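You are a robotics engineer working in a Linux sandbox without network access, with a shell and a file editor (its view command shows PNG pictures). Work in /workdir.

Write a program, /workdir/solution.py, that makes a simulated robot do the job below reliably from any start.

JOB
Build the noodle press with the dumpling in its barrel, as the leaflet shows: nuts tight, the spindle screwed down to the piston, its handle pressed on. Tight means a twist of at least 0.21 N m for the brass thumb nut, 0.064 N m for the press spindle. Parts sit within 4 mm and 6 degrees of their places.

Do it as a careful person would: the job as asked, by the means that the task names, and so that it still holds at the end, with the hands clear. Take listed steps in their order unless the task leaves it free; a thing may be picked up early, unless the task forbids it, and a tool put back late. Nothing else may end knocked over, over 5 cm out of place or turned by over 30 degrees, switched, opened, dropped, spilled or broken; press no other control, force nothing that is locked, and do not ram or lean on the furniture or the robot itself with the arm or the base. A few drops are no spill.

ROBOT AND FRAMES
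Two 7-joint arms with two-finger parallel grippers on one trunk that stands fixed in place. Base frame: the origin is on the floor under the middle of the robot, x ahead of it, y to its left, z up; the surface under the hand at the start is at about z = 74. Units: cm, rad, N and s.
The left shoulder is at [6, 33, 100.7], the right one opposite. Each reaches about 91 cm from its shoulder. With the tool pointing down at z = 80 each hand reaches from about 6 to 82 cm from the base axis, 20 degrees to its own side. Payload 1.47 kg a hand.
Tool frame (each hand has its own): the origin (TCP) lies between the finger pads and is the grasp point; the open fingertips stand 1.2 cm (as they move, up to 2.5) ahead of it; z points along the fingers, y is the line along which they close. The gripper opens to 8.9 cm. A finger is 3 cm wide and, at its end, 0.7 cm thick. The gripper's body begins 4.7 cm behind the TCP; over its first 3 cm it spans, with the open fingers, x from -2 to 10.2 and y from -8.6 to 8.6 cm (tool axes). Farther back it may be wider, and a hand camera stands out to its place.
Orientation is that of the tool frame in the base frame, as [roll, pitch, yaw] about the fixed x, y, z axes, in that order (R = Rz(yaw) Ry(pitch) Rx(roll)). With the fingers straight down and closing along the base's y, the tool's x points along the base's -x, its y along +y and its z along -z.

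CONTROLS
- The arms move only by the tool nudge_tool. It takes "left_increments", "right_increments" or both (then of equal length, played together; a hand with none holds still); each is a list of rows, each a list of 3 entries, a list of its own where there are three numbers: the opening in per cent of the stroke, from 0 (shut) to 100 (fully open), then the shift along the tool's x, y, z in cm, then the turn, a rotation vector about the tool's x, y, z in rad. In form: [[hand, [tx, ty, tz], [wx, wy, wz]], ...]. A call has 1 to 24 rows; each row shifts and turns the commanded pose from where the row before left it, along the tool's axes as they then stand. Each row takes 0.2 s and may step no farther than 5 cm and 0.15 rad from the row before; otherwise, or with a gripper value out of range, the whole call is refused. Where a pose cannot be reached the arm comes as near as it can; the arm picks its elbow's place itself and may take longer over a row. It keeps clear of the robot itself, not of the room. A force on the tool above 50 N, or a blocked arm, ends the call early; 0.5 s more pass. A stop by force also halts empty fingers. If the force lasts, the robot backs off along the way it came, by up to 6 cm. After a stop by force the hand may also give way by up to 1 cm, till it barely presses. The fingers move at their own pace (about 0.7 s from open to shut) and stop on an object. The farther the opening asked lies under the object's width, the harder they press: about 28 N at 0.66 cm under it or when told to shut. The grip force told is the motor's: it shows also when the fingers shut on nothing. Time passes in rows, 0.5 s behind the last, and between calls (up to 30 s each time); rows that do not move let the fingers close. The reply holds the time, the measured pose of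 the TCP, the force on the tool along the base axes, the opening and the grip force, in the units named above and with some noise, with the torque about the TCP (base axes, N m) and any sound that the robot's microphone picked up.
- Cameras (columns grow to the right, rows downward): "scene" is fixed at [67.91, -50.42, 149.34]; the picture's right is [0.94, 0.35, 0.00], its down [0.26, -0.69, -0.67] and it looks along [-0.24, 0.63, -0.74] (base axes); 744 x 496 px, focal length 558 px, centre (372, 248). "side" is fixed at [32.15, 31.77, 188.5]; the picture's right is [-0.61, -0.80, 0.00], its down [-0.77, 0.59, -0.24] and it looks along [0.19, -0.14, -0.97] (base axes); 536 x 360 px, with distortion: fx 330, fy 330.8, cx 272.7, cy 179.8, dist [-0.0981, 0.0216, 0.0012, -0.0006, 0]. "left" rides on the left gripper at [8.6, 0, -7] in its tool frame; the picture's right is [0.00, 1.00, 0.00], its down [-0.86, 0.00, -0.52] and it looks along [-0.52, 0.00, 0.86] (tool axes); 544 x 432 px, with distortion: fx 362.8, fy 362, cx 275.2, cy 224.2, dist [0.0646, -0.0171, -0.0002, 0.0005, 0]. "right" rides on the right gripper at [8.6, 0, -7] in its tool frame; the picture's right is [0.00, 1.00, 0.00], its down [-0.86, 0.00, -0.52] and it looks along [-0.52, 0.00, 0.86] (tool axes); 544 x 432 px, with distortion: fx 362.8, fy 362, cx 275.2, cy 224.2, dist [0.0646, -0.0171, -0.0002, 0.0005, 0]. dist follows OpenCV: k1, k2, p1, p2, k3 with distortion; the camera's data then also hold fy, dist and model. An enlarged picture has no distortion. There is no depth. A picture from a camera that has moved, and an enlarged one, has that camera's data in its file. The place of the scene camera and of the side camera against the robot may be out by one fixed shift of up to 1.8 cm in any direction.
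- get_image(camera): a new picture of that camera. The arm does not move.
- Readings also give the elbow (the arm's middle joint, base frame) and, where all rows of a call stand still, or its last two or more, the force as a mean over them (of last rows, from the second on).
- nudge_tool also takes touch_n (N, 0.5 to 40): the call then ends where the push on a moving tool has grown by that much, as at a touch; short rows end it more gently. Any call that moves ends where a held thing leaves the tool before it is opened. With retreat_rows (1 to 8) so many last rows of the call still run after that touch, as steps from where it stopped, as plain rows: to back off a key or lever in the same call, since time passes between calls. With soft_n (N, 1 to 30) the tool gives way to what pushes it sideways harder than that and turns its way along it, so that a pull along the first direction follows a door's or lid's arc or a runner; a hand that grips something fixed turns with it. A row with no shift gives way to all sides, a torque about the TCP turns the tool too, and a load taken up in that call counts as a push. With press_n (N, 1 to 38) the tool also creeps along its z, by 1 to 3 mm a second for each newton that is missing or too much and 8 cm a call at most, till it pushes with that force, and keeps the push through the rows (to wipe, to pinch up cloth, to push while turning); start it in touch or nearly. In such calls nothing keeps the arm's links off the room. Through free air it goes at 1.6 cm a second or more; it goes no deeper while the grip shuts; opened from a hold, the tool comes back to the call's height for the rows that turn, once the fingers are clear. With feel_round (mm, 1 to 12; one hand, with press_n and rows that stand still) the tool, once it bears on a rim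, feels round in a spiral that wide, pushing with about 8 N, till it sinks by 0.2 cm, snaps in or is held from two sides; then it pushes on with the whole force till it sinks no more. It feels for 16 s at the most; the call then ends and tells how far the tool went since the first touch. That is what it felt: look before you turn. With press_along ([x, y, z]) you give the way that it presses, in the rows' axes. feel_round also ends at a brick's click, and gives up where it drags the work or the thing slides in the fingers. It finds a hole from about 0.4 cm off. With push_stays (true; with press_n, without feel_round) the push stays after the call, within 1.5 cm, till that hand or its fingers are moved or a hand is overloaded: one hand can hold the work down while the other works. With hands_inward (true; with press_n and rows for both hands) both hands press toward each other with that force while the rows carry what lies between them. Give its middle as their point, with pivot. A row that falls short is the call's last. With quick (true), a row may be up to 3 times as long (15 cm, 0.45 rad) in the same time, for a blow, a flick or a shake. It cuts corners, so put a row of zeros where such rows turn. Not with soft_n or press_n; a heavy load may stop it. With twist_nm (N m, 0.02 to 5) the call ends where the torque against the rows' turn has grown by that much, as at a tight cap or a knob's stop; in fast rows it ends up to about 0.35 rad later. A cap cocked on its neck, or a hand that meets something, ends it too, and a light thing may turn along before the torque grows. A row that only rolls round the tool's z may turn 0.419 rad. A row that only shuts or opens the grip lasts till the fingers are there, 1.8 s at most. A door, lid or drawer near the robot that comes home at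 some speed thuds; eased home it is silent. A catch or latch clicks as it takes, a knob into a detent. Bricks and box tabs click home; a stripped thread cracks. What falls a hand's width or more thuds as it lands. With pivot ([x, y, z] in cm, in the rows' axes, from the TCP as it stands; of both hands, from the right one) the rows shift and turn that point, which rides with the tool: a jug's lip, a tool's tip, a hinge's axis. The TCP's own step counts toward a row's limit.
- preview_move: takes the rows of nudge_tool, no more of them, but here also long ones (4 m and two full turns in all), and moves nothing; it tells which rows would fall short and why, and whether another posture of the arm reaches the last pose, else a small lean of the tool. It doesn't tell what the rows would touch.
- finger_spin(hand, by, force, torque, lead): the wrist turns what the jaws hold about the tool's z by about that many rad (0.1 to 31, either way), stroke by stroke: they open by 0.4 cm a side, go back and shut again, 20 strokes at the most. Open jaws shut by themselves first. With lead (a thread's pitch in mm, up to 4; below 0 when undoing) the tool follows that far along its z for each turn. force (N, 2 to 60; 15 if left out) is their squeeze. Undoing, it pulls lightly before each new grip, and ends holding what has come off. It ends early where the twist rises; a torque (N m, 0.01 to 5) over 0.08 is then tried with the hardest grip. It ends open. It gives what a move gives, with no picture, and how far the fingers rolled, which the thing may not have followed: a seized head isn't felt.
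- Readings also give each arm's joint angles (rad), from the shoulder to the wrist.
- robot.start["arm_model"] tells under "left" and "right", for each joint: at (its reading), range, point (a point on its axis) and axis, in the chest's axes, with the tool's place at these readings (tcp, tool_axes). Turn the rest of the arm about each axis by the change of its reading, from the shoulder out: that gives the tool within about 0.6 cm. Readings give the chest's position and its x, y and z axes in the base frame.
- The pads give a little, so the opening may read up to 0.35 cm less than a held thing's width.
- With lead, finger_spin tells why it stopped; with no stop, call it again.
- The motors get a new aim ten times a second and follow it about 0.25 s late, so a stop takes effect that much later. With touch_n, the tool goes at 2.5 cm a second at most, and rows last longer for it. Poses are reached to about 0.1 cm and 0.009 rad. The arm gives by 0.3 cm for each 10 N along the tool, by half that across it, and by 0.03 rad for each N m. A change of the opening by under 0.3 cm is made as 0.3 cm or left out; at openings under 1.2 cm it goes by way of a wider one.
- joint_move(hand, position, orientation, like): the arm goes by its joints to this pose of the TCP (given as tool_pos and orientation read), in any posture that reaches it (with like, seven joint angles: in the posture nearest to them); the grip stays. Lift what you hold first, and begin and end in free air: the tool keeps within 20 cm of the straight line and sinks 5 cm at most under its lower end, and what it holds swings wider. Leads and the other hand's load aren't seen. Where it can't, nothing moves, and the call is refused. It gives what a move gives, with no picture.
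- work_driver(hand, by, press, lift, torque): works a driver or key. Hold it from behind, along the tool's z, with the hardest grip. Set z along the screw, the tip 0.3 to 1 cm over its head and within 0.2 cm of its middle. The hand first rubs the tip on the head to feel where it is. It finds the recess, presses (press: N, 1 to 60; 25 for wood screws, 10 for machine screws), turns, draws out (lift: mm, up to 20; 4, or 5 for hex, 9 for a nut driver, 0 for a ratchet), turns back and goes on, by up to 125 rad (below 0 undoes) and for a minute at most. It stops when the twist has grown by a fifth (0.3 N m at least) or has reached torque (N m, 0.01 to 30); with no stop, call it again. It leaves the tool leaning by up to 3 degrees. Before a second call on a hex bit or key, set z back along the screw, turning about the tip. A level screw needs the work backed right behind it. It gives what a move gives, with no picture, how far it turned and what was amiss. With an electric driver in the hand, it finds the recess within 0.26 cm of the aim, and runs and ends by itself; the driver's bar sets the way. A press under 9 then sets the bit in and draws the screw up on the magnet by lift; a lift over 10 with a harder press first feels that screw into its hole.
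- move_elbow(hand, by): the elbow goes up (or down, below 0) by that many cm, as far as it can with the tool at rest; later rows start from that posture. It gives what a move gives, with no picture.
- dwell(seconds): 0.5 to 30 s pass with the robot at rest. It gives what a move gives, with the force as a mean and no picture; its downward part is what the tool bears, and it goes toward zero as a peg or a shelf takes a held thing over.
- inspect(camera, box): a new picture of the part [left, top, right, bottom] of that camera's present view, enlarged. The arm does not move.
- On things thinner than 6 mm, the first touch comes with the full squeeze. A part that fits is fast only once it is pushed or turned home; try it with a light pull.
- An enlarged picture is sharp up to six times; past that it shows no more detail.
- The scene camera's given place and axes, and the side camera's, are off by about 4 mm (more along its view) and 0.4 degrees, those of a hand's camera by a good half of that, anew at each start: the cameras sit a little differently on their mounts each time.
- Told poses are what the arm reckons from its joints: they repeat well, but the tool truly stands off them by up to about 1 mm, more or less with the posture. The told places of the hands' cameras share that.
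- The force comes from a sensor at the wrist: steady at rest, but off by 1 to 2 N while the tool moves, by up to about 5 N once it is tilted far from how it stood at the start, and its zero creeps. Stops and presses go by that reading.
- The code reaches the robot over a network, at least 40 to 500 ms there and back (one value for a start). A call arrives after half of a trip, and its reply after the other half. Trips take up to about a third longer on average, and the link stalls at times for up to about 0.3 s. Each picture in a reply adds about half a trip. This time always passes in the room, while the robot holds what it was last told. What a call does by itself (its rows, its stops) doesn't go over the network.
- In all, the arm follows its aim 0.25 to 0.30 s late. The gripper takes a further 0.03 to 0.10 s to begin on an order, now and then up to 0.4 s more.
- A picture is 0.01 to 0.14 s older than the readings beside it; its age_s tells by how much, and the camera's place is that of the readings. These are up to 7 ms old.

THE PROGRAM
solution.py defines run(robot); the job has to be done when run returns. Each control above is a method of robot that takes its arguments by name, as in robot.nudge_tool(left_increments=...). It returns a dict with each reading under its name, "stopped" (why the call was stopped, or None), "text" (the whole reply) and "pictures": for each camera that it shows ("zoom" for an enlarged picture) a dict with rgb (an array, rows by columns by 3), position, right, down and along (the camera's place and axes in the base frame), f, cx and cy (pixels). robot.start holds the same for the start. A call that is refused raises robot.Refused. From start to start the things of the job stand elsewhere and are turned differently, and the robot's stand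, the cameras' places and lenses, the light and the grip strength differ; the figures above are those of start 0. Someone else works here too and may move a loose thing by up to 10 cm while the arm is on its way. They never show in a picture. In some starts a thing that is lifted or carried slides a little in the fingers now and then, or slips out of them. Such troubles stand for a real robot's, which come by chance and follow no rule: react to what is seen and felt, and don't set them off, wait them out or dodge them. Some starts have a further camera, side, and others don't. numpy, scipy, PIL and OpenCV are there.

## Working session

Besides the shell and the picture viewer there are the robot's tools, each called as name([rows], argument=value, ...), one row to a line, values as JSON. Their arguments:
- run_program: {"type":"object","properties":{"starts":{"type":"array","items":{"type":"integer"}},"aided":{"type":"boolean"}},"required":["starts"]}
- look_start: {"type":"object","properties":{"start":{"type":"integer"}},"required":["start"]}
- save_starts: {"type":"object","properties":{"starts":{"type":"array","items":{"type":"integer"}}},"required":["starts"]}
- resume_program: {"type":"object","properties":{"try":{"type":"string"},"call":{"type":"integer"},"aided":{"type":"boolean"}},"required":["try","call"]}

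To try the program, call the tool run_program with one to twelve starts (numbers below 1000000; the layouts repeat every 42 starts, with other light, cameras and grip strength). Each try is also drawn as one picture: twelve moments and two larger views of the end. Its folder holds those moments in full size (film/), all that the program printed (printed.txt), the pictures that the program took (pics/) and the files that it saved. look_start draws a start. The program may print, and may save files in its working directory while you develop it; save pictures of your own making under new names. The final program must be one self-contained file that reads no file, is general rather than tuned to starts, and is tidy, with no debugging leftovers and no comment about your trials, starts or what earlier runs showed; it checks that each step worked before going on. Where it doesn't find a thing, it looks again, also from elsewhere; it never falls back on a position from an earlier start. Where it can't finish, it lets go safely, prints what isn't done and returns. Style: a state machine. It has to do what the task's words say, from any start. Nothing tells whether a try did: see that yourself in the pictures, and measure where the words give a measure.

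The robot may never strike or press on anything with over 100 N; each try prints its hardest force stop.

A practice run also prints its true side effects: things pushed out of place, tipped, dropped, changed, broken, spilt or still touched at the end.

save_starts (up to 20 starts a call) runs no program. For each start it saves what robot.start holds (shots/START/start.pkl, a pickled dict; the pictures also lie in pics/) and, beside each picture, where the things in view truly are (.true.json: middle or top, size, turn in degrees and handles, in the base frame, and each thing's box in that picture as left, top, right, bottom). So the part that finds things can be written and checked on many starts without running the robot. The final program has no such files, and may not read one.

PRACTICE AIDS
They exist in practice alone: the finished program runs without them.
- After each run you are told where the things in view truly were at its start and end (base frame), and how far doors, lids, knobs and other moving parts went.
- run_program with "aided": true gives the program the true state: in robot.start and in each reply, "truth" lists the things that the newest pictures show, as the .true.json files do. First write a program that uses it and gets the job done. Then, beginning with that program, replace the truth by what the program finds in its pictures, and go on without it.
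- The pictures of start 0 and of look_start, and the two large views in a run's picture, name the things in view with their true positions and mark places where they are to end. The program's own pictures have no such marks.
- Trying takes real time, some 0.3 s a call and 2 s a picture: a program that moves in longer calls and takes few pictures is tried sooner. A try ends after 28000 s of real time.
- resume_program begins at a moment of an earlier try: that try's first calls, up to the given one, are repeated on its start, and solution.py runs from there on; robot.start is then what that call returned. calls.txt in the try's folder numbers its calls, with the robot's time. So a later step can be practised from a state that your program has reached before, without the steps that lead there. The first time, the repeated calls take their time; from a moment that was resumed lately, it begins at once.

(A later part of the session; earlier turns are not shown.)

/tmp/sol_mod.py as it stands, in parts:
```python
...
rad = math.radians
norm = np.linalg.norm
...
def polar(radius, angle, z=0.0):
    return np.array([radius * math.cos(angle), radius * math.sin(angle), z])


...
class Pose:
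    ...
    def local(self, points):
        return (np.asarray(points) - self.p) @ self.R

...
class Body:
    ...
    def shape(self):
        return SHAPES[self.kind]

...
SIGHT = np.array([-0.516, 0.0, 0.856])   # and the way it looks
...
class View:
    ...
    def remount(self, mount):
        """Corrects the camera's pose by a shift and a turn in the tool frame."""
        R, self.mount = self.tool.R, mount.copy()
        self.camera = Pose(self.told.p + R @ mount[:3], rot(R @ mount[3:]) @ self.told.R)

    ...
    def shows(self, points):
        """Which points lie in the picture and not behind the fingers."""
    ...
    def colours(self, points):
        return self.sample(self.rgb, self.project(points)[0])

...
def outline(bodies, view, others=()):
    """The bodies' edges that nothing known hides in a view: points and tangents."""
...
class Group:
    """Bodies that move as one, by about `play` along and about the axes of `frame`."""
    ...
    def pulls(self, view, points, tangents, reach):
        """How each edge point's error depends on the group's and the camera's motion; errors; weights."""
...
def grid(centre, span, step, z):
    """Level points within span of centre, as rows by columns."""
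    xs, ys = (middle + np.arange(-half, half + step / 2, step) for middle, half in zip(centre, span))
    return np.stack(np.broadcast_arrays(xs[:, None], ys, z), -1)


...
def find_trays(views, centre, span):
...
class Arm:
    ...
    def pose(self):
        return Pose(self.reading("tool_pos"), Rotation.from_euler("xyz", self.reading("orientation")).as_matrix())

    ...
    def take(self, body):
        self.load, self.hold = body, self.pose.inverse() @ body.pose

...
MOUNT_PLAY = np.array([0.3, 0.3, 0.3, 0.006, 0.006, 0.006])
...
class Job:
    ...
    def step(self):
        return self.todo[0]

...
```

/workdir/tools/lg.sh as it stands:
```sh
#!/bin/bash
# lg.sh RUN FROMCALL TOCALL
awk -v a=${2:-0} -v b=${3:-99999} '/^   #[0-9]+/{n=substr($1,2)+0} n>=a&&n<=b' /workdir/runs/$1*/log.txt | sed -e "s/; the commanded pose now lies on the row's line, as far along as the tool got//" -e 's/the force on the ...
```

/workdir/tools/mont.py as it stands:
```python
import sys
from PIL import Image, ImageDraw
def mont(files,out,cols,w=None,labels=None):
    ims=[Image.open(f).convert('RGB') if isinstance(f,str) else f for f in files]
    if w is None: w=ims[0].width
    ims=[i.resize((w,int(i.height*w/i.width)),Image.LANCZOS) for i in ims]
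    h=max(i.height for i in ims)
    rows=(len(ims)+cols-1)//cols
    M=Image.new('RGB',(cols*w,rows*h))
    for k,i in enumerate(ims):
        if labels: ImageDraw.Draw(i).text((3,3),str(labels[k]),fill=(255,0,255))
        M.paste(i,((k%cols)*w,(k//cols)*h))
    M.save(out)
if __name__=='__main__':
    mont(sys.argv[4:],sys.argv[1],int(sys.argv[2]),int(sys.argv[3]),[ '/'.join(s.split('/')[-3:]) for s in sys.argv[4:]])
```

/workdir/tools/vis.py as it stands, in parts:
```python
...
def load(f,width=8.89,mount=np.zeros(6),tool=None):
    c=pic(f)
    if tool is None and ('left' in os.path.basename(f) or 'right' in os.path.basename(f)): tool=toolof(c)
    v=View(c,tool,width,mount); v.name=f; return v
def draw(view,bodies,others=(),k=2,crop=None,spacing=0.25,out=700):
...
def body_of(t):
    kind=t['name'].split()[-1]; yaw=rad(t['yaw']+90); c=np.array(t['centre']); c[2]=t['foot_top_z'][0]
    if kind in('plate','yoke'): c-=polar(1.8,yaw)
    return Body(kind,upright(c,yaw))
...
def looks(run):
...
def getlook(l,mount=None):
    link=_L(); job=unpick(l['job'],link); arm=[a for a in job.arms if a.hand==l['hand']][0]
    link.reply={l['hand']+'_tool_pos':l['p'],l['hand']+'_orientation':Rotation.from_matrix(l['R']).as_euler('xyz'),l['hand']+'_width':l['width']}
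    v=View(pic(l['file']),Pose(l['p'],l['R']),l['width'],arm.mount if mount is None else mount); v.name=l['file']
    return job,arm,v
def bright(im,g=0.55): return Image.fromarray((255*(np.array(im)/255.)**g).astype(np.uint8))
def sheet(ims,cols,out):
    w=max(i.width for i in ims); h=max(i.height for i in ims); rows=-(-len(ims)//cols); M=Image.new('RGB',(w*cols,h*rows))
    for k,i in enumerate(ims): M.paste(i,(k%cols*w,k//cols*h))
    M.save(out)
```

```bash
cd /workdir; tools/lg.sh 030_start0 325 345 | cut -c1-200;  echo ...; tools/lg.sh 030_start0 372 386 | cut -c1-220; echo ...; tools/lg.sh 030_start0 556 627 | cut -c1-200 | grep -v "fit\|TRUE" | awk 'NR<14 || NR>34'
```

```text
 TRUE brass thumb nut [68.4, 25.0, 97.1] -90.0 1 [96.4, 97.8]
 fit nut d[-0. 0.01 -0.02] r[-0. 0.08 -0.] -> [68.4 25.03 96.34] top [68.41 25.03 97.72] yaw -0.0 like 0.42
 fit nut d[-0.02 0.01 -0.01] r[-0. 0.09 -0.] -> [68.38 25.04 96.33] top [68.39 25.03 97.71] yaw -0.0 like 0.42
SEAT nut call 325 t 572 
 #326 [573.3] L nudge 2 p[68.38 24.92 98.8] f[0. -0.4 -0.2] t[0.05 0. -0.01] w2.81 g28.0 q[-0. 1.21 0.14] 
 #327 [576.2] L nudge 11 {touch_n: 5} p[68.41 24.94 97.87] f[-0.1 0.5 -0.2] t[-0.02 0.04 -0.01] w2.81 g28.0 q[-0. 1.24 0.14] stopped in row 11 : TOUCH
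 #328 [577.9] L nudge 6 {touch_n: 4} p[68.41 24.95 97.87] f[0.4 0.5 0.1] t[-0.03 0.01 -0.01] w2.81 g27.5 q[0. 1.24 0.14] stopped in row 5 : TOUCH
RELEASE nut call 328 t 578 
 #329 [578.9] L nudge 1 p[68.41 24.95 97.87] f[0.1 0.2 -0.2] t[-0.03 0.01 -0.02] w4.41 g0.1 q[-0. 1.24 0.14] 
 #330 [580.1] L nudge 3 p[68.34 24.96 101.36] f[0.3 -0.3 -0.2] t[0.05 0.05 -0.02] w4.41 g0.0 q[0. 1.13 0.14] 
CHECK nut call 330 t 580 
 TRUE brass thumb nut [68.4, 25.0, 95.7] -89.0 0 [95.0, 96.4]
 #332 [582.6] L nudge 8 p[65.68 25.06 110.57] f[0.1 -0.3 0.] t[0.02 0.01 0.01] w4.41 g0.2 q[-0.1 1.35 0.78] 
 TRUE brass thumb nut [68.4, 25.0, 95.7] -89.0 0 [95.0, 96.4]
 fit foot+ d[-0.02 -0.03 -0.] r[0. 0. -0.1] -> [61.17 24.93 74.] top [61.17 24.93 77.2] yaw 0.1 like 0.71
 fit nut d[-0.03 0.02 -0.1] r[0.17 0.55 -0.] -> [68.33 24.94 94.9] top [68.35 24.93 96.28] yaw 0.1 like 0.6
 verdict ([0.49847783911903026, 0.6948851295201591], array([-0.03, 0.02, -0.1]), 0.010062529265275618)
SCREW nut call 333 t 583 
 #334 [584.5] L nudge 1 p[65.69 25.05 110.56] f[-0.1 0. 0.1] t[-0.02 -0.02 0.] w4.41 g0.0 q[-0.1 1.35 0.78] 
 #335 [588.9] L nudge 19 p[68.42 24.88 101.32] f[0. -0.3 -0.2] t[0.04 0. -0.01] w4.41 g0.0 q[-0.34 1.11 2.65] 
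 TRUE brass thumb nut [68.4, 25.0, 95.7] -89.0 0 [95.0, 96.4]
 fit foot+ d[-0.01 0.05 -0.] r[0. 0. 0.03] -> [61.16 24.98 74.] top [61.16 24.98 77.2] yaw 0.1 like 0.69
 #337 [591.8] L nudge 9 {touch_n: 7} p[68.32 25. 97.82] f[0.3 -0.1 0.1] t[0.02 0.05 -0.01] w4.41 g0.0 q[-0.35 1.22 2.65] 
 #338 [593.0] L nudge 1 p[68.32 25.01 97.83] f[0.5 0.7 0.] t[-0.04 0.04 -0.01] w2.81 g28.3 q[-0.35 1.22 2.65] 
 #339 [593.9] L nudge 1 p[68.34 24.98 97.83] f[-0.9 1.1 3.1] t[-0.01 0.11 -0.01] w2.81 g28.3 q[-0.35 1.22 2.65] 
 #340 [598.4] L nudge 19 {twist_nm: 0.33} p[68.3 24.98 97.72] f[0.3 0.1 2.5] t[-0.04 0.03 0.02] w2.81 g28.2 q[0.53 1.24 -2.59] 
 #341 [599.4] L nudge 1 p[68.31 24.95 97.64] f[-0.1 -0.3 -0.1] t[0.05 -0.01 -0.01] w4.41 g0.1 q[0.53 1.23 -2.59] 
 #342 [602.8] L nudge 14 p[68.28 24.93 97.68] f[0. -0.4 0.] t[0.05 0. -0.01] w4.41 g0.0 q[-0.37 1.24 2.65] 
 #343 [603.7] L nudge 1 p[68.39 24.96 97.64] f[-0.4 -0.1 -0.2] t[0.01 -0.06 -0.02] w4.41 g0.0 q[-0.37 1.22 2.64] 
 #344 [605.2] L nudge 1 p[68.39 24.97 97.67] f[0.3 0.2 1.] t[0.01 -0.05 -0.02] w2.74 g27.8 q[-0.37 1.22 2.64] 
 #345 [606.0] L nudge 1 p[68.4 24.98 97.67] f[-0.4 0.3 3.] t[-0.01 0. -0.01] w2.74 g28.2 q[-0.37 1.22 2.64] 
...
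 #372 [662.0] L nudge 14 p[68.31 24.99 97.02] f[0. 0.3 -0.1] t[-0.04 -0.01 0.01] w4.45 g0.1 q[-0.36 1.25 2.64] 
 #373 [662.9] L nudge 1 p[68.35 24.98 97.19] f[0.1 0.2 0.1] t[-0.02 0.01 0.] w4.45 g0.0 q[-0.36 1.25 2.63] 
 #374 [663.9] L nudge 1 p[68.34 25. 97.17] f[0.1 0.2 0.3] t[-0.03 0. 0.] w2.81 g27.9 q[-0.36 1.25 2.63] 
 #375 [664.7] L nudge 1 p[68.35 25.01 97.17] f[-0.5 0.2 3.3] t[-0.04 0.04 0.] w2.81 g28.1 q[-0.36 1.25 2.63] 
 #376 [670.1] L nudge 24 {twist_nm: 0.33} p[68.39 24.98 97.1] f[0.6 0.5 3.] t[-0.01 0.05 0.02] w2.81 g27.8 q[0.13 1.25 -0.29] 
 #377 [675.1] L nudge 19 {twist_nm: 0.33} p[68.31 24.96 97.02] f[0.5 0.4 -0.2] t[0.05 0.08 -0.25] w2.74 g28.2 q[0.5 1.25 -2.47] stopped in row 19 : the torque grew by the amount asked
 #378 [676.1] L nudge 1 p[68.31 24.96 97.02] f[0.5 -0.1 -0.3] t[0.02 0.07 0.] w4.45 g0.1 q[0.5 1.25 -2.46] 
 #379 [679.5] L nudge 14 p[68.28 24.92 97.01] f[0.5 0.3 0.2] t[-0.04 0.07 0.] w4.45 g0.0 q[-0.38 1.26 2.63] 
 #380 [680.4] L nudge 1 p[68.44 24.98 97.09] f[0. 0.1 0.1] t[-0.01 0.01 -0.01] w4.45 g0.1 q[-0.38 1.25 2.63] 
 #381 [681.4] L nudge 1 p[68.47 24.97 97.1] f[1.8 -0.9 0.] t[0.05 0.02 -0.04] w2.77 g28.1 q[-0.38 1.24 2.63] 
 #382 [682.2] L nudge 1 p[68.47 24.97 97.1] f[1.4 -1.8 2.7] t[0.06 0.06 -0.03] w2.77 g28.6 q[-0.38 1.24 2.63] 
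 #383 [683.4] L nudge 24 {twist_nm: 0.33} p[68.4 25.03 97.06] f[-1.1 0. 0.3] t[-0.05 -0.02 -0.07] w2.74 g28.0 q[-0.35 1.25 2.46] stopped in row 3 : the torque grew by the amount asked
 #384 [684.5] L nudge 1 p[68.43 25.02 97.06] f[-0.1 0.2 -0.2] t[-0.02 -0.02 0.] w4.45 g0.1 q[-0.35 1.24 2.46] 
 #385 [685.7] L nudge 3 p[68.43 25. 100.61] f[0. 0.4 -0.3] t[-0.06 -0.01 -0.01] w4.45 g0.1 q[-0.35 1.13 2.46] 
CHOOSE nut call 385 t 686 
REACH nut call 385 t 686 left lean 0 facing 0->300 
 #386 [686.8] L nudge 1 p[68.42 24.97 100.64] f[-0.1 0.2 -0.1] t[-0.03 -0.03 -0.01] w4.45 g0.0 q[-0.35 1.13 2.46] 
...
SEAT spindle call 556 t 1002 
 #557 [1002.8] R nudge 2 p[60.59 24.64 103.73] f[-0.2 -0.3 -0.4] t[-0.01 0.04 0.] w2.89 g28.1 q[0.46 1.1 0.73] 
 #558 [1006.3] R nudge 14 {touch_n: 5} p[60.58 24.63 102.48] f[0. -0.4 -0.2] t[-0.03 0.1 0.02] w2.89 g28.3 q[0.45 1.13 0.75] 
 #559 [1007.7] R nudge 9 {touch_n: 4} p[60.62 24.64 102.24] f[0.4 -0.4 0.7] t[-0.04 0.13 0.02] w2.89 g27.5 q[0.45 1.13 0.75] stopped in row 4 : TOUCH
RELEASE spindle call 559 t 1008 
 #560 [1008.8] R nudge 1 p[60.62 24.65 102.25] f[0.1 -0.2 1.2] t[-0.03 0.08 0.] w4.6 g0.0 q[0.45 1.13 0.75] 
 #561 [1010.3] R nudge 4 p[57.11 22.68 106.71] f[-0.1 0.1 1.] t[-0.05 0.04 -0.03] w4.6 g0.1 q[0.48 1.3 0.77] 
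CHECK spindle call 561 t 1010 
 verdict ([0.6395404308668382, 0.6552713601844468], array([0.41, -0.03, 0.04]), 0.05825204967186337)
SCREW spindle call 563 t 1010 
 #564 [1012.3] L nudge 1 p[44.13 59.02 109.97] f[0. -0.4 -0.2] t[0.06 0. 0.] w4.45 g0.0 q[-0.37 1.72 0.01] 
 #565 [1017.5] R nudge 23 p[43.82 -58.95 110.4] f[-0.5 -0.7 0.8] t[0.1 -0.1 0.] w4.6 g0.1 q[-0.33 1.72 0.02] 
 #566 [1018.4] R nudge 1 p[43.91 -58.88 109.95] f[-0.1 -1.1 1.] t[0.16 -0.03 -0.01] w4.6 g0.1 q[-0.33 1.74 0.01] 
 #589 [1062.8] L nudge 1 p[61.17 25.02 100.9] f[0.6 1.6 4.5] t[0.04 0.1 0.] w2.96 g27.9 q[-0.08 1.57 2.48] 
 #590 [1067.0] L nudge 18 {twist_nm: 0.2} p[61.16 24.98 100.47] f[4. 0.1 0.1] t[0.01 0.06 0.03] w2.96 g28.3 q[0.51 1.58 -2.63] 
 #591 [1068.0] L nudge 1 p[61.08 24.96 100.57] f[0.2 0.1 0.3] t[-0.01 0.03 0.01] w4.56 g0.1 q[0.51 1.58 -2.63] 
 #592 [1071.7] L nudge 14 p[61.04 24.91 100.57] f[-0.2 0. -0.3] t[0. -0.01 0.] w4.56 g0.1 q[-0.08 1.59 2.49] 
 #593 [1072.5] L nudge 1 p[61.05 24.91 100.6] f[0. -0.1 0.] t[0.01 0. 0.] w4.56 g0.2 q[-0.08 1.59 2.49] 
 #594 [1073.7] L nudge 1 p[61.17 25.03 100.58] f[3.5 0.7 -0.3] t[0.07 -0.01 0.01] w3.0 g28.2 q[-0.08 1.57 2.48] 
 #595 [1074.5] L nudge 1 p[61.17 25.03 100.58] f[1.9 0.2 2.4] t[0.08 0.04 0.02] w3.0 g27.5 q[-0.08 1.57 2.48] 
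 #596 [1078.6] L nudge 18 {twist_nm: 0.2} p[61.21 25.02 100.25] f[2.1 0.5 0.9] t[0.09 0.14 -0.1] w2.89 g27.6 q[0.41 1.58 -1.71] stopped in row 17 : the torque grew by the amount asked
 #597 [1079.6] L nudge 1 p[61.18 24.98 100.2] f[0.3 0. -0.1] t[0.02 0.04 0.] w4.6 g0.1 q[0.41 1.58 -1.7] 
 #598 [1082.5] L nudge 11 p[61.19 25.02 100.23] f[-0.2 0.1 0.2] t[0.01 -0.02 0.] w4.6 g0.1 q[-0.07 1.59 2.49] 
 #599 [1083.3] L nudge 1 p[61.04 24.97 100.38] f[0.2 -0.1 -0.3] t[0.03 0.03 -0.01] w4.6 g0.0 q[-0.07 1.59 2.48] 
 #600 [1084.3] L nudge 1 p[61.16 25.05 100.39] f[2.7 1. -0.2] t[0.04 0.03 0.04] w2.93 g27.9 q[-0.07 1.59 2.48] 
 #601 [1085.1] L nudge 1 p[61.16 25.04 100.39] f[0.5 2. 4.1] t[0.09 0.09 0.01] w2.93 g27.7 q[-0.07 1.59 2.48] 
 #602 [1086.2] L nudge 18 {twist_nm: 0.2} p[61.12 25.15 100.33] f[-0.9 1.5 0.5] t[0.01 0.01 -0.03] w3.0 g27.4 q[-0.05 1.59 2.21] stopped in row 3 : the torque grew by the amount asked
 #603 [1087.3] L nudge 1 p[61.15 25.04 100.33] f[0.2 0. -0.2] t[0.01 0.02 0.01] w4.56 g0.0 q[-0.05 1.59 2.21] 
 #604 [1088.9] L nudge 5 p[61.13 25.05 106.3] f[-0.2 -0.1 -0.2] t[0.02 -0.03 0.] w4.56 g0.2 q[-0.05 1.42 2.21] 
CHOOSE handle call 604 t 1089 
REACH handle call 604 t 1089 left lean 0 facing 90->270 
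 #605 [1090.0] L nudge 1 p[61.12 25.04 106.31] f[0. -0.3 0.3] t[0.04 -0.01 0.] w3.95 g0.1 q[-0.05 1.42 2.21] 
 #606 [1093.2] L nudge 12 p[69.94 48.07 84.9] f[0.3 -0.4 0.2] t[0.06 0.03 -0.01] w3.95 g0.0 q[-0.07 1.28 1.23] 
 #608 [1095.0] L nudge 1 p[69.97 48.05 81.95] f[0.3 -0.1 0.2] t[0.02 0.05 0.] w3.95 g0.1 q[-0.08 1.29 1.25] 
GRASP handle call 609 t 1095 
 #610 [1098.6] L nudge 10 {touch_n: 7} p[69.96 48.04 77.73] f[0.3 -0.3 0.] t[0.06 0.04 0.] w3.95 g0.1 q[-0.08 1.33 1.25] 
 #611 [1099.6] L nudge 1 p[69.97 48.03 77.77] f[0.5 -0.4 0.3] t[0.05 0.04 0.] w2.2 g27.6 q[-0.08 1.33 1.25] 
 #612 [1101.2] L nudge 5 p[69.94 48.04 81.3] f[0.3 -0.1 -0.9] t[0.03 0.05 0.01] w2.2 g27.7 q[-0.09 1.32 1.25] 
ALIGN handle call 612 t 1101 
 #613 [1107.0] L nudge 24 p[57.94 25.05 109.6] f[0.2 -0.3 -0.4] t[0.06 0.02 0.] w2.2 g27.9 q[0.42 1.46 -1.37] 
 #614 [1108.0] L nudge 1 p[57.96 25.08 107.53] f[0.1 -0.4 -0.9] t[0.07 0.03 0.] w2.2 g28.3 q[0.42 1.53 -1.37] 
 #616 [1109.8] L nudge 3 p[61.26 25.11 105.03] f[-0.3 -0.2 -0.8] t[0.04 -0.05 -0.01] w2.2 g27.6 q[0.48 1.45 -1.35] 
SEAT handle call 617 t 1110 
 #618 [1111.1] L nudge 2 p[61.18 24.99 104.4] f[-0.1 0. -0.5] t[0.01 -0.02 0.] w2.2 g27.1 q[0.47 1.46 -1.32] 
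 #619 [1114.8] L nudge 15 {touch_n: 5} p[61.22 24.98 103.] f[0. -0.4 1.2] t[0.04 0.01 0.] w2.2 g28.1 q[0.47 1.5 -1.32] 
 #620 [1118.2] L nudge 14 {touch_n: 19} p[61.2 25.03 102.86] f[-5.2 1.4 17.1] t[0.14 0.26 0.] w2.2 g28.0 q[0.47 1.51 -1.32] heard: snap
RELEASE handle call 620 t 1118 
 #621 [1119.8] L nudge 1 p[61.28 25.06 102.84] f[0.1 -0.3 -0.3] t[0.04 0.03 0.] w3.95 g0.0 q[0.47 1.51 -1.32] 
 #622 [1121.0] L nudge 3 p[61.18 24.97 105.61] f[0.3 -0.1 -0.1] t[0.02 0.03 0.] w3.95 g0.1 q[0.47 1.41 -1.33] 
 #623 [1122.1] L nudge 2 p[61.28 25.02 107.03] f[-0.1 -0.4 -0.2] t[0.06 -0.01 -0.01] w3.95 g0.0 q[0.47 1.37 -1.33] 
CHECK handle call 623 t 1122 
 #625 [1124.0] L nudge 5 p[61.16 24.78 114.9] f[1. -0.2 -0.6] t[0.02 0.14 -0.04] w3.95 g0.1 q[0.49 1.14 -1.39] 
 verdict ([0.5611368986895786, 0.5397786448598144], array([0.01, -0.02, 0.14]), 0.025135662925668597)
CHOOSE call 626 t 1124 
FINISH call 626 t 1124 
 #627 [1129.6] L nudge 20 p[43.96 58.94 109.97] f[-0.1 -0.1 0.2] t[0.02 -0.01 0.01] w3.95 g0.0 q[0.1 1.73 -0.] 
```

```bash
cd /workdir; for s in 0 7 25; do n=$(grep "^GRASP dumpling" runs/030_start$s/log.txt | head -1 | awk '{print $4}'); echo == $s; tools/lg.sh 030_start$s $((n+2)) $((n+22)) | grep -v "fit\|TRUE" | sed -e 's/ t\[[^]]*\]//' -e 's/ q\[[^]]*\]//' | cut -c1-130 | awk '/^RELEASE/{exit}1'; done
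cat > /tmp/a.py <<'E'
import sys; sys.path.insert(0,'/workdir/tools')
from vis import *
for run in ('030_start13','030_start7','030_start25','030_start0'):
    L=looks(run); last=None; out=[]
    for n,l in L.items():
        for t in l['truth']:
            if 'foot' in t['name']:
                c=(*t['centre'][:2],t['yaw'])
                if c!=last: out.append(f"{n}:{l['state'][:3]}{c}"); last=c
    print(run,' '.join(out))
E
python3 /tmp/a.py
```

```text
== 0
 #186 [352.1] L nudge 1 p[48.61 -17.92 78.33] f[0.3 -0.2 0.6] w3.88 g1.3 
 #187 [353.2] L dwell {seconds: 0.5} p[48.61 -17.92 78.33] f[0.4 -0.3 0.6] w3.88 g1.5 
 #188 [354.4] L dwell {seconds: 0.5} p[48.61 -17.92 78.33] f[0.4 -0.3 0.7] w3.88 g1.6 
 #189 [355.5] L dwell {seconds: 0.5} p[48.61 -17.92 78.33] f[0.4 -0.4 0.7] w3.88 g0.9 
 #190 [356.6] L dwell {seconds: 0.5} p[48.61 -17.92 78.33] f[0.5 -0.4 0.7] w3.88 g1.2 
 #191 [357.6] L nudge 1 p[48.61 -17.92 78.36] f[0.5 0. 0.7] w3.57 g3.7 
 #192 [358.7] L dwell {seconds: 0.5} p[48.61 -17.92 78.36] f[0.5 -0.2 0.8] w3.57 g4.3 
 #193 [359.8] L dwell {seconds: 0.5} p[48.61 -17.92 78.36] f[0.4 0. 0.9] w3.57 g4.4 
 #194 [360.9] L dwell {seconds: 0.5} p[48.61 -17.92 78.36] f[0.6 0. 0.7] w3.57 g4.2 
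 #195 [362.1] L dwell {seconds: 0.5} p[48.61 -17.92 78.36] f[0.5 -0.3 0.8] w3.57 g3.9 
 #196 [363.7] L nudge 5 p[48.61 -17.94 81.87] f[0.2 0. -0.8] w3.57 g3.9 
ALIGN dumpling call 196 t 364 
 #197 [367.9] L nudge 17 p[58.02 24.9 97.23] f[0.4 -0.5 -0.5] w3.57 g3.2 
 #199 [369.6] L nudge 3 p[61.11 24.9 94.79] f[0.6 -0.3 -0.3] w3.57 g3.8 
SEAT dumpling call 200 t 370 
 #201 [371.1] L nudge 2 p[61.23 24.83 94.38] f[0.1 -0.1 0.] w3.57 g3.8 
 #202 [374.7] L nudge 15 {touch_n: 5} p[61.29 24.81 93.1] f[0.2 0.1 -0.6] w3.57 g3.3 
 #203 [376.9] L nudge 8 {touch_n: 4} p[61.28 24.82 92.37] f[0.7 0. -0.4] w3.57 g3.8 
== 7
 #181 [324.4] L nudge 1 p[38.74 -23.08 78.63] f[0.6 -0.3 0.] w3.89 g1.5 
 #182 [325.4] L dwell {seconds: 0.5} p[38.74 -23.08 78.63] f[0.6 -0.4 0.] w3.89 g1.6 
 #183 [326.5] L dwell {seconds: 0.5} p[38.74 -23.08 78.63] f[0.6 -0.3 0.1] w3.89 g0.9 
 #184 [327.6] L dwell {seconds: 0.5} p[38.74 -23.08 78.63] f[0.5 -0.3 0.] w3.89 g1.3 
 #185 [328.6] L dwell {seconds: 0.5} p[38.74 -23.08 78.63] f[0.5 -0.3 -0.1] w3.89 g1.3 
 #186 [329.4] L nudge 1 p[38.74 -23.08 78.64] f[0.4 -0.1 0.] w3.67 g2.7 
 #187 [330.5] L dwell {seconds: 0.5} p[38.74 -23.08 78.64] f[0.4 0. 0.] w3.67 g2.4 
 #188 [331.5] L dwell {seconds: 0.5} p[38.74 -23.08 78.64] f[0.3 0. 0.] w3.67 g2.7 
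 #189 [332.6] L dwell {seconds: 0.5} p[38.74 -23.08 78.64] f[0.5 0. 0.] w3.67 g2.3 
 #190 [333.6] L dwell {seconds: 0.5} p[38.74 -23.08 78.64] f[0.4 0. 0.] w3.67 g3.5 
 #191 [335.2] L nudge 5 p[38.69 -23.06 82.08] f[0.6 0. -1.4] w3.67 g2.3 
ALIGN dumpling call 191 t 335 
 #192 [339.4] L nudge 17 p[48. 19.85 97.63] f[0.4 -0.4 -0.7] w3.67 g2.6 
 #194 [341.0] L nudge 3 p[50.78 19.69 94.99] f[0.5 -0.3 -0.5] w3.67 g2.3 
SEAT dumpling call 195 t 341 
 #196 [342.3] L nudge 2 p[50.96 19.68 94.53] f[-0.3 -0.5 -1.] w3.67 g2.1 
 #197 [345.9] L nudge 15 {touch_n: 5} p[50.98 19.69 93.04] f[0.2 -0.3 -1.] w3.67 g2.2 
 #198 [347.6] L nudge 6 {touch_n: 4} p[51. 19.71 92.41] f[0.2 -0.3 -1.2] w3.67 g2.1 
== 25
 #204 [381.1] R nudge 1 p[53.4 -32.27 79.02] f[-0.1 0.3 1.3] w3.84 g1.6 
 #205 [382.1] R dwell {seconds: 0.5} p[53.4 -32.26 79.02] f[-0.3 0.2 1.8] w3.84 g1.9 
 #206 [383.2] R dwell {seconds: 0.5} p[53.4 -32.26 79.02] f[0. 0.2 1.7] w3.84 g1.8 
 #207 [384.3] R dwell {seconds: 0.5} p[53.4 -32.26 79.02] f[-0.1 0.2 1.7] w3.84 g1.6 
 #208 [385.3] R dwell {seconds: 0.5} p[53.4 -32.26 79.02] f[0. 0.2 1.7] w3.84 g2.0 
 #209 [386.3] R nudge 1 p[53.4 -32.25 79.05] f[0.1 0.2 1.9] w3.56 g3.7 
 #210 [387.4] R dwell {seconds: 0.5} p[53.4 -32.25 79.05] f[-0.1 0.5 2.1] w3.61 g3.2 
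 #211 [388.4] R dwell {seconds: 0.5} p[53.4 -32.25 79.05] f[0. 0.5 1.9] w3.61 g3.5 
 #212 [389.5] R dwell {seconds: 0.5} p[53.4 -32.25 79.05] f[0. 0.7 2.] w3.61 g3.9 
 #213 [390.6] R dwell {seconds: 0.5} p[53.4 -32.25 79.05] f[0. 0.5 1.9] w3.61 g3.3 
 #214 [392.1] R nudge 5 p[53.38 -32.31 82.52] f[0.1 0.2 0.4] w3.56 g2.6 
ALIGN dumpling call 214 t 392 
 #215 [396.9] R nudge 20 p[69.61 4.11 100.87] f[0.1 -0.7 -1.5] w3.56 g2.9 
 #217 [398.7] R nudge 4 p[65.91 8.98 95.53] f[0.1 -0.2 -1.1] w3.56 g4.2 
SEAT dumpling call 218 t 399 
 #219 [400.0] R nudge 2 p[66.07 9.06 95.16] f[0.2 -0.3 -1.4] w3.56 g3.8 
 #220 [403.8] R nudge 16 {touch_n: 5} p[66.11 9.05 93.61] f[0.2 -0.4 -1.4] w3.56 g3.1 
 #221 [405.7] R nudge 6 {touch_n: 4} p[66.06 9. 93.06] f[0.2 -0.5 -1.1] w3.56 g3.2 
030_start13 6:SUR(55.5, 24.9, -87.0) 66:CHE(55.7, 25.3, -86.0)
030_start7 6:SUR(51.2, 20.0, -90.0) 67:CHE(51.0, 20.0, -90.0)
030_start25 6:SUR(66.2, 10.0, -90.0) 776:REA(66.2, 10.1, -90.0)
030_start0 6:SUR(61.2, 25.0, -90.0)
```

```bash
cd /workdir; cat > /tmp/b.py <<'E'
import sys; sys.path.insert(0,'/workdir/tools')
from vis import *
L=looks('030_start31'); ims=[Image.open(L[n]['file']).convert('RGB') for n in list(L)[:3]]
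L=looks('030_start0')
n=[n for n,l in L.items() if l['state']=='ALIGN'][1]
job,arm,v=getlook(L[n]); ims.append(draw(v,[arm.load]+job.scene.press,k=1))
L=looks('030_start3')
for n in (99,103):
    job,arm,v=getlook(L[n]); ims.append(bright(draw(v,[arm.load],job.scene.press,k=1),.7))
sheet(ims,3,'/workdir/v/a.png')
E
python3 /tmp/b.py
```

```text
(no output)
```

View /workdir/v/a.png

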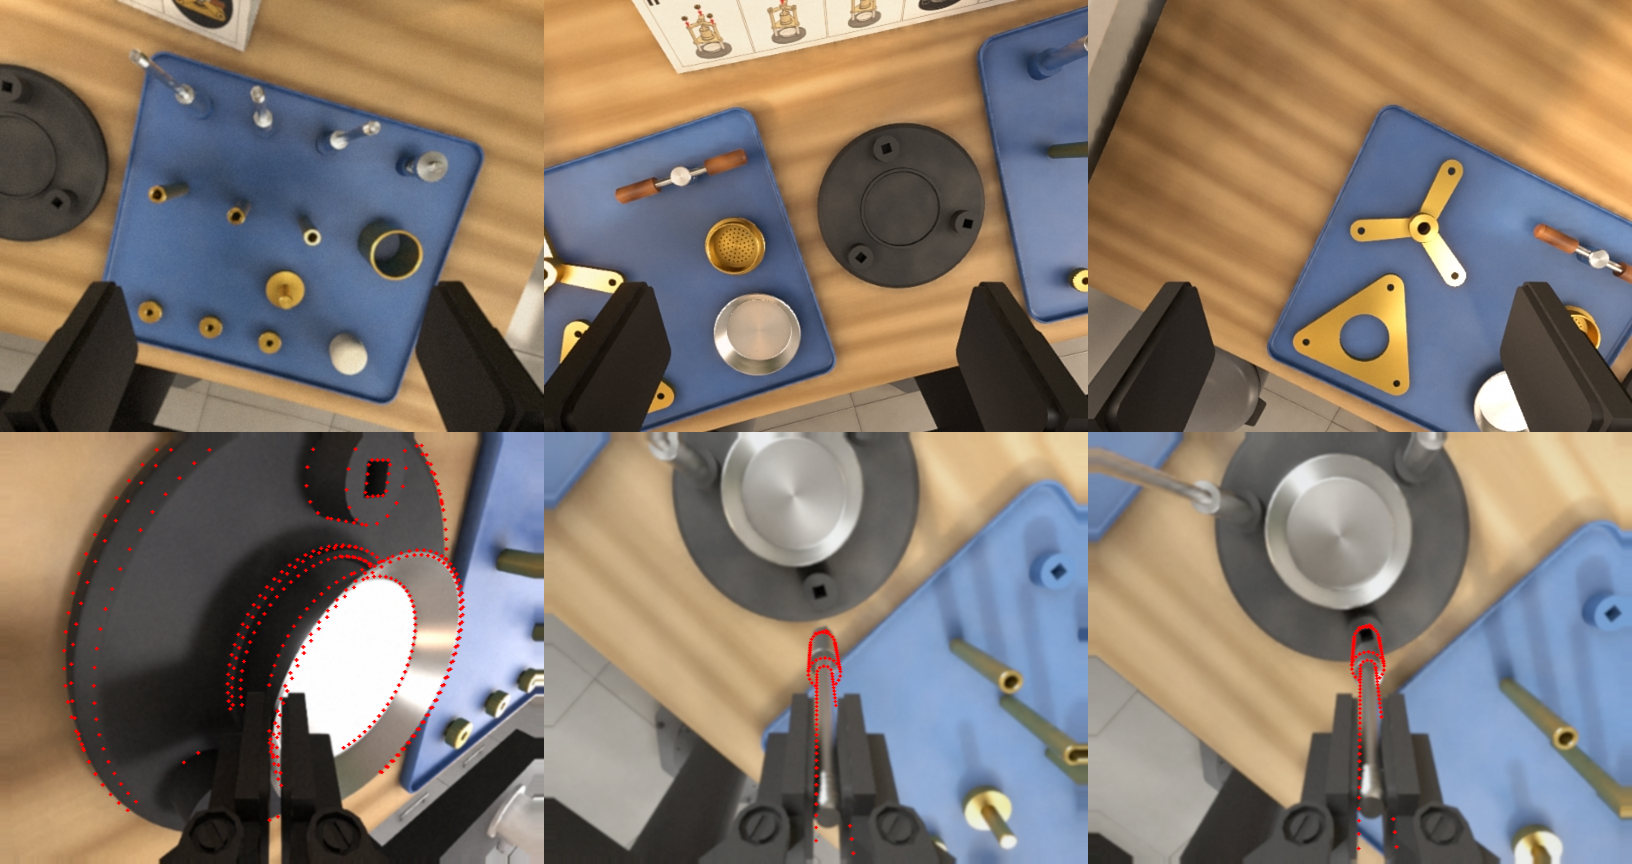

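```bash
cd /workdir; cat > /tmp/a.py <<'E'
import sys; sys.path.insert(0,'/workdir/tools')
from vis import *
L=looks('030_start31'); views=[load(f'/workdir/runs/030_start31/pics/000_{h}.png') for h in('left','right')]+[getlook(L[n])[2] for n in list(L)[:3]]
places=grid((54,18),(40,76),0.3,74.9); ims=[]; votes=0
for view in views:
    c=view.colours(places); red,_,blue=np.moveaxis(c,-1,0); s=view.shows(places)
    v=s*np.where(blue>1.25*red+5,1,-1); votes=votes+v
    ims.append(Image.fromarray((c*s[...,None]).astype(np.uint8)[::-1,::-1]))
ims.append(Image.fromarray(((votes>0)*255).astype(np.uint8)[::-1,::-1]).convert('RGB'))
sheet(ims,3,'/workdir/v/a.png')
print([(t.pose.p,t.half) for t in find_trays(views,(54,18),(40,76))])
E
python3 /tmp/a.py
cat > /tmp/cal.py <<'E'
import sys; sys.path.insert(0,'/workdir/tools')
from vis import *
def truemount(run,hand):
    L=looks(run); items=[]
    for n,l in L.items():
        if l['hand']!=hand or l['state'] not in('SURVEY','REACH','CHECK') or n>330: continue
        job,arm,v=getlook(l,np.zeros(6))
        B=[body_of(t) for t in l['truth'] if t['tilt']==0]
        G=[b for b in B if b.kind in('foot','dish','cup','barrel','piston','nut','sleeve')]
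        items.append((v,G,B,l['state'])); m=arm.mount
    x=m.copy()
    for reach in (0.5,0.35,0.25,0.2,0.15):
        A=np.diag(MOUNT_PLAY**-2.0)*0.1; b=-A@x
        for v,G,B,st in items:
            v.remount(x)
            if not G: continue
            if not hasattr(v,'o'): v.o=outline(G,v,B)
            P,T=v.o
            if len(P)<10: continue
            own,mt,e,w=Group(G,np.zeros(6)).pulls(v,P,T,reach); w=w/(1+(e/(reach*.6))**2)**2; w=w/max(1,len(P)/100)
            A+=mt.T*w@mt; b+=mt.T@(w*e)
        x=x+np.linalg.solve(A,b)
    return m,x,len(items)
if __name__=='__main__':
  for run in sys.argv[1:]:
    for hand in ('left','right'):
        m,x,n=truemount(run,hand); d=m-x
        err=lambda D:(d[:3]+np.cross(d[3:],SIGHT*D))
        print(run,hand,n,'survey',m,'true',x,'error at 12 cm',err(12).round(2),'at 40',err(40).round(2),flush=True)
E
python3 /tmp/cal.py 030_start0 030_start3 & python3 /tmp/cal.py 030_start7 030_start25; wait
```

```text
[(array([ 50.  , -21.55,   0.  ]), array([16.8 , 19.35]))]
030_start0 left 55 survey [-0.327 -0.04   0.543  0.004 -0.003 -0.004] true [-0.382 -0.114  0.459  0.004  0.001 -0.004] error at 12 cm [0.02 0.07 0.06] at 40 [-0.07  0.06  0.01]
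030_start7 left 57 survey [-0.075  0.167  0.11   0.    -0.005  0.001] true [-0.13   0.088  0.099  0.    -0.005  0.001] error at 12 cm [0.06 0.07 0.01] at 40 [0.06 0.05 0.01]
030_start0 right 8 survey [ 0.105  0.205 -0.23  -0.001  0.005 -0.002] true [ 0.187  0.243 -0.048 -0.001  0.002 -0.002] error at 12 cm [-0.05 -0.04 -0.16] at 40 [ 0.02 -0.05 -0.12]
030_start7 right 8 survey [-0.252  0.252  0.213  0.001 -0.001  0.003] true [-0.302  0.394  0.435 -0.    -0.004  0.006] error at 12 cm [ 0.08 -0.13 -0.21] at 40 [ 0.14 -0.11 -0.17]
030_start25 left 25 survey [ 0.04  -0.018 -0.204  0.002 -0.002  0.002] true [ 0.119 -0.088 -0.193  0.002 -0.001  0.   ] error at 12 cm [-0.09  0.06 -0.02] at 40 [-0.12  0.03 -0.04]
030_start3 left 37 survey [-0.152 -0.112 -0.156  0.004  0.002  0.001] true [-0.066 -0.303 -0.146  0.003  0.     0.003] error at 12 cm [-0.07  0.19 -0.  ] at 40 [-0.05  0.18  0.01]
030_start3 right 8 survey [-0.146 -0.251  0.113  0.002  0.004 -0.005] true [-0.111 -0.169  0.307  0.001  0.002 -0.003] error at 12 cm [-0.02 -0.07 -0.18] at 40 [ 0.03 -0.06 -0.16]
030_start25 right 34 survey [-0.215  0.212  0.156  0.002  0.002  0.001] true [-0.292  0.157  0.139  0.002  0.003  0.002] error at 12 cm [0.06 0.06 0.01] at 40 [ 0.02  0.08 -0.02]
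```

View /workdir/v/a.png

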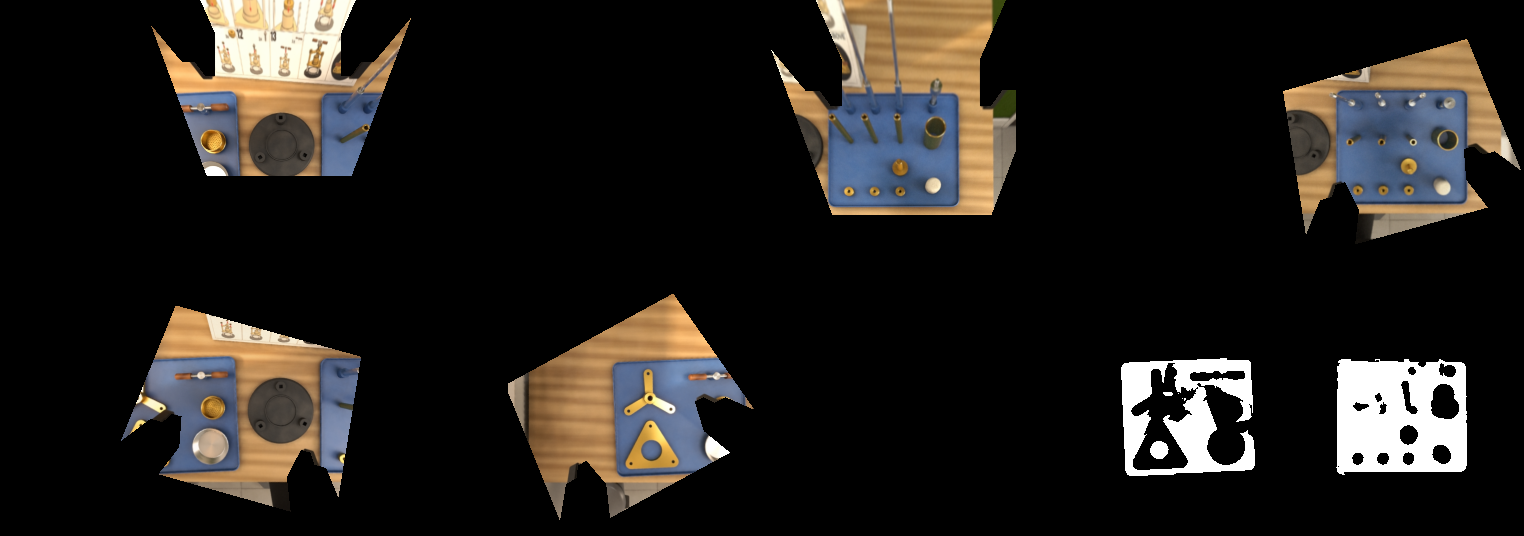

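```bash
cd /workdir; cat > /tmp/a.py <<'E'
import sys; sys.path.insert(0,'/workdir/tools')
from vis import *
np.set_printoptions(precision=2)
rows={}
for run in ('030_start0','030_start7','030_start25','030_start3','030_start13'):
    L=looks(run); ns=list(L)
    for i,n in enumerate(ns):
        l=L[n]
        if l['state']!='ALIGN' or L[ns[i-1]]['state']!='ALIGN': continue
        job,arm,v=getlook(l)
        T=[t for t in l['truth'] if t['name'].endswith(job.step.kind) and norm(np.array(t['centre'])-arm.load.middle)<4]
        if not T: continue
        c=np.array(T[0]['centre'])
        if job.step.kind in('plate','yoke'): c=c-polar(1.8,rad(T[0]['yaw']+90))
        true=arm.pose.local(c); nominal=job.plan.take.pose.local(arm.load.shape.middle); est=arm.pose.local(arm.load.middle)
        rows.setdefault(job.step.kind,[]).append(f"{run[9:]}{l['hand'][0]}({job.plan.take.lean}) {true-nominal} est{est-nominal}")
for k,r in rows.items(): print(k); print('   '+'\n   '.join(r[:6]))
R=[]
for n in range(42):
    for h in('left','right'):
        im=cv2.GaussianBlur(np.array(Image.open(f'shots/{n}/pics/000_{h}.png').convert('RGB')).astype(np.float32),(0,0),2)
        r=(im[...,2]+5)/(im[...,0]+5); r=r[im.sum(-1)>60]
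        hi=np.percentile(r,97); R.append((round(float(np.median(r[r>0.8*hi])),2),round(float(np.percentile(r[r>0.75*hi],5)),2),round(float((r>0.8*hi).mean()),2)))
print(sorted(R)[:10],sorted(R)[-4:])
E
python3 /tmp/a.py; ls shots/0/pics
```

```text
dish
   0l(1) [-0.16 -0.35 -0.12] est[-0.16 -0.09  0.21]
   7l(1) [ 0.01 -0.36 -0.22] est[ 0.01 -0.07  0.1 ]
   25l(1) [ 0.03 -0.32  0.14] est[-0.14 -0.1   0.3 ]
   3l(1) [-0.02 -0.42 -0.02] est[-0.16 -0.06  0.23]
   13l(1) [ 0.16 -0.38  0.35] est[ 0.11 -0.18  0.21]
leg
   0l(15) [0.09 0.03 0.07] est[0.15 0.13 0.08]
   0l(15) [0.08 0.03 0.1 ] est[0.17 0.09 0.13]
   0r(15) [-0.02 -0.07  0.06] est[-0.17 -0.01  0.09]
   7l(0) [-0.16 -0.09  0.07] est[-0.13  0.06  0.04]
   7l(15) [-0.27 -0.01  0.12] est[-0.09  0.03  0.15]
   7r(0) [-0.09  0.1   0.12] est[ 0.02 -0.06  0.09]
plate
   0l(0) [ 0.   -0.08  0.07] est[ 0.01 -0.09  0.09]
   7l(0) [-0.01 -0.04 -0.11] est[ 0.03  0.03 -0.06]
   25l(0) [ 0.05  0.01 -0.06] est[-0.04  0.05 -0.05]
   3l(0) [ 0.12 -0.11  0.03] est[-0.03  0.07 -0.15]
cup
   0l(0) [0.08 0.01 0.01] est[0.13 0.1  0.09]
   7l(0) [ 0.08 -0.02  0.05] est[0.13 0.02 0.06]
   25l(0) [ 0.15 -0.   -0.04] est[-0.06  0.08  0.05]
   3l(0) [-0.15 -0.08  0.03] est[-0.04  0.08  0.14]
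barrel
   0l(15) [-0.08  0.08 -0.07] est[-0.14  0.1   0.08]
   7l(15) [-0.14 -0.08  0.07] est[-0.2   0.06  0.05]
   25l(0) [ 0.03 -0.05 -0.05] est[-0.07  0.05  0.02]
   3l(15) [-0.15  0.04  0.25] est[-0.37  0.08  0.22]
dumpling
   0l(0) [ 0.1   0.01 -0.18] est[ 0.1  -0.03 -0.08]
   7l(0) [-0.05 -0.02  0.32] est[0.29 0.   0.15]
   25r(30) [ 0.07 -0.06  0.08] est[-0.06 -0.05  0.18]
piston
   0l(0) [ 0.05  0.04 -0.13] est[-0.07  0.09 -0.03]
   7l(0) [-0.11 -0.08 -0.02] est[-0.13  0.09  0.04]
   25r(25) [0.07 0.01 0.04] est[0.03 0.05 0.14]
sleeve
   0l(0) [-0.13 -0.07 -0.04] est[-0.16  0.08  0.05]
   0l(0) [-0.11  0.03 -0.09] est[-0.13  0.02  0.01]
   0l(15) [ 0.05 -0.   -0.08] est[ 0.01  0.05 -0.06]
   7l(0) [-0.06 -0.11 -0.11] est[-0.02  0.08 -0.09]
   7l(0) [-0.18 -0.09 -0.08] est[-0.16  0.08  0.02]
   7l(0) [-0.11 -0.12 -0.01] est[-0.07  0.02  0.  ]
yoke
   0l(0) [-0.   -0.02  0.08] est[0.01 0.   0.04]
   7l(0) [-0.07 -0.11  0.08] est[ 0.03  0.08 -0.1 ]
   25l(0) [ 0.04  0.   -0.19] est[-0.01  0.   -0.22]
nut
   0l(0) [-0.    0.04  0.  ] est[0.01 0.02 0.06]
   0l(0) [-0.01  0.03 -0.08] est[0.02 0.03 0.04]
   7l(0) [ 0.06 -0.02 -0.16] est[ 0.05  0.04 -0.11]
   7l(0) [-0.11 -0.05 -0.06] est[-0.19 -0.01  0.08]
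   25l(10) [ 0.23 -0.01 -0.17] est[ 0.16  0.01 -0.19]
   25l(0) [ 0.05 -0.03 -0.01] est[-0.03  0.1  -0.02]
[(1.57, 1.42, 0.35), (1.6, 1.42, 0.2), (1.61, 1.31, 0.17), (1.68, 1.38, 0.12), (1.72, 1.59, 0.34), (1.73, 1.47, 0.22), (1.73, 1.58, 0.38), (1.76, 1.59, 0.35), (1.77, 1.62, 0.43), (1.78, 1.52, 0.21)] [(2.21, 2.02, 0.27), (2.28, 1.92, 0.22), (2.31, 1.91, 0.23), (2.62, 2.12, 0.15)]
000_left.json
000_left.png
000_left.true.json
000_right.json
000_right.png
000_right.true.json
000_scene.json
000_scene.png
000_scene.true.json
000_side.json
000_side.png
000_side.true.json
```

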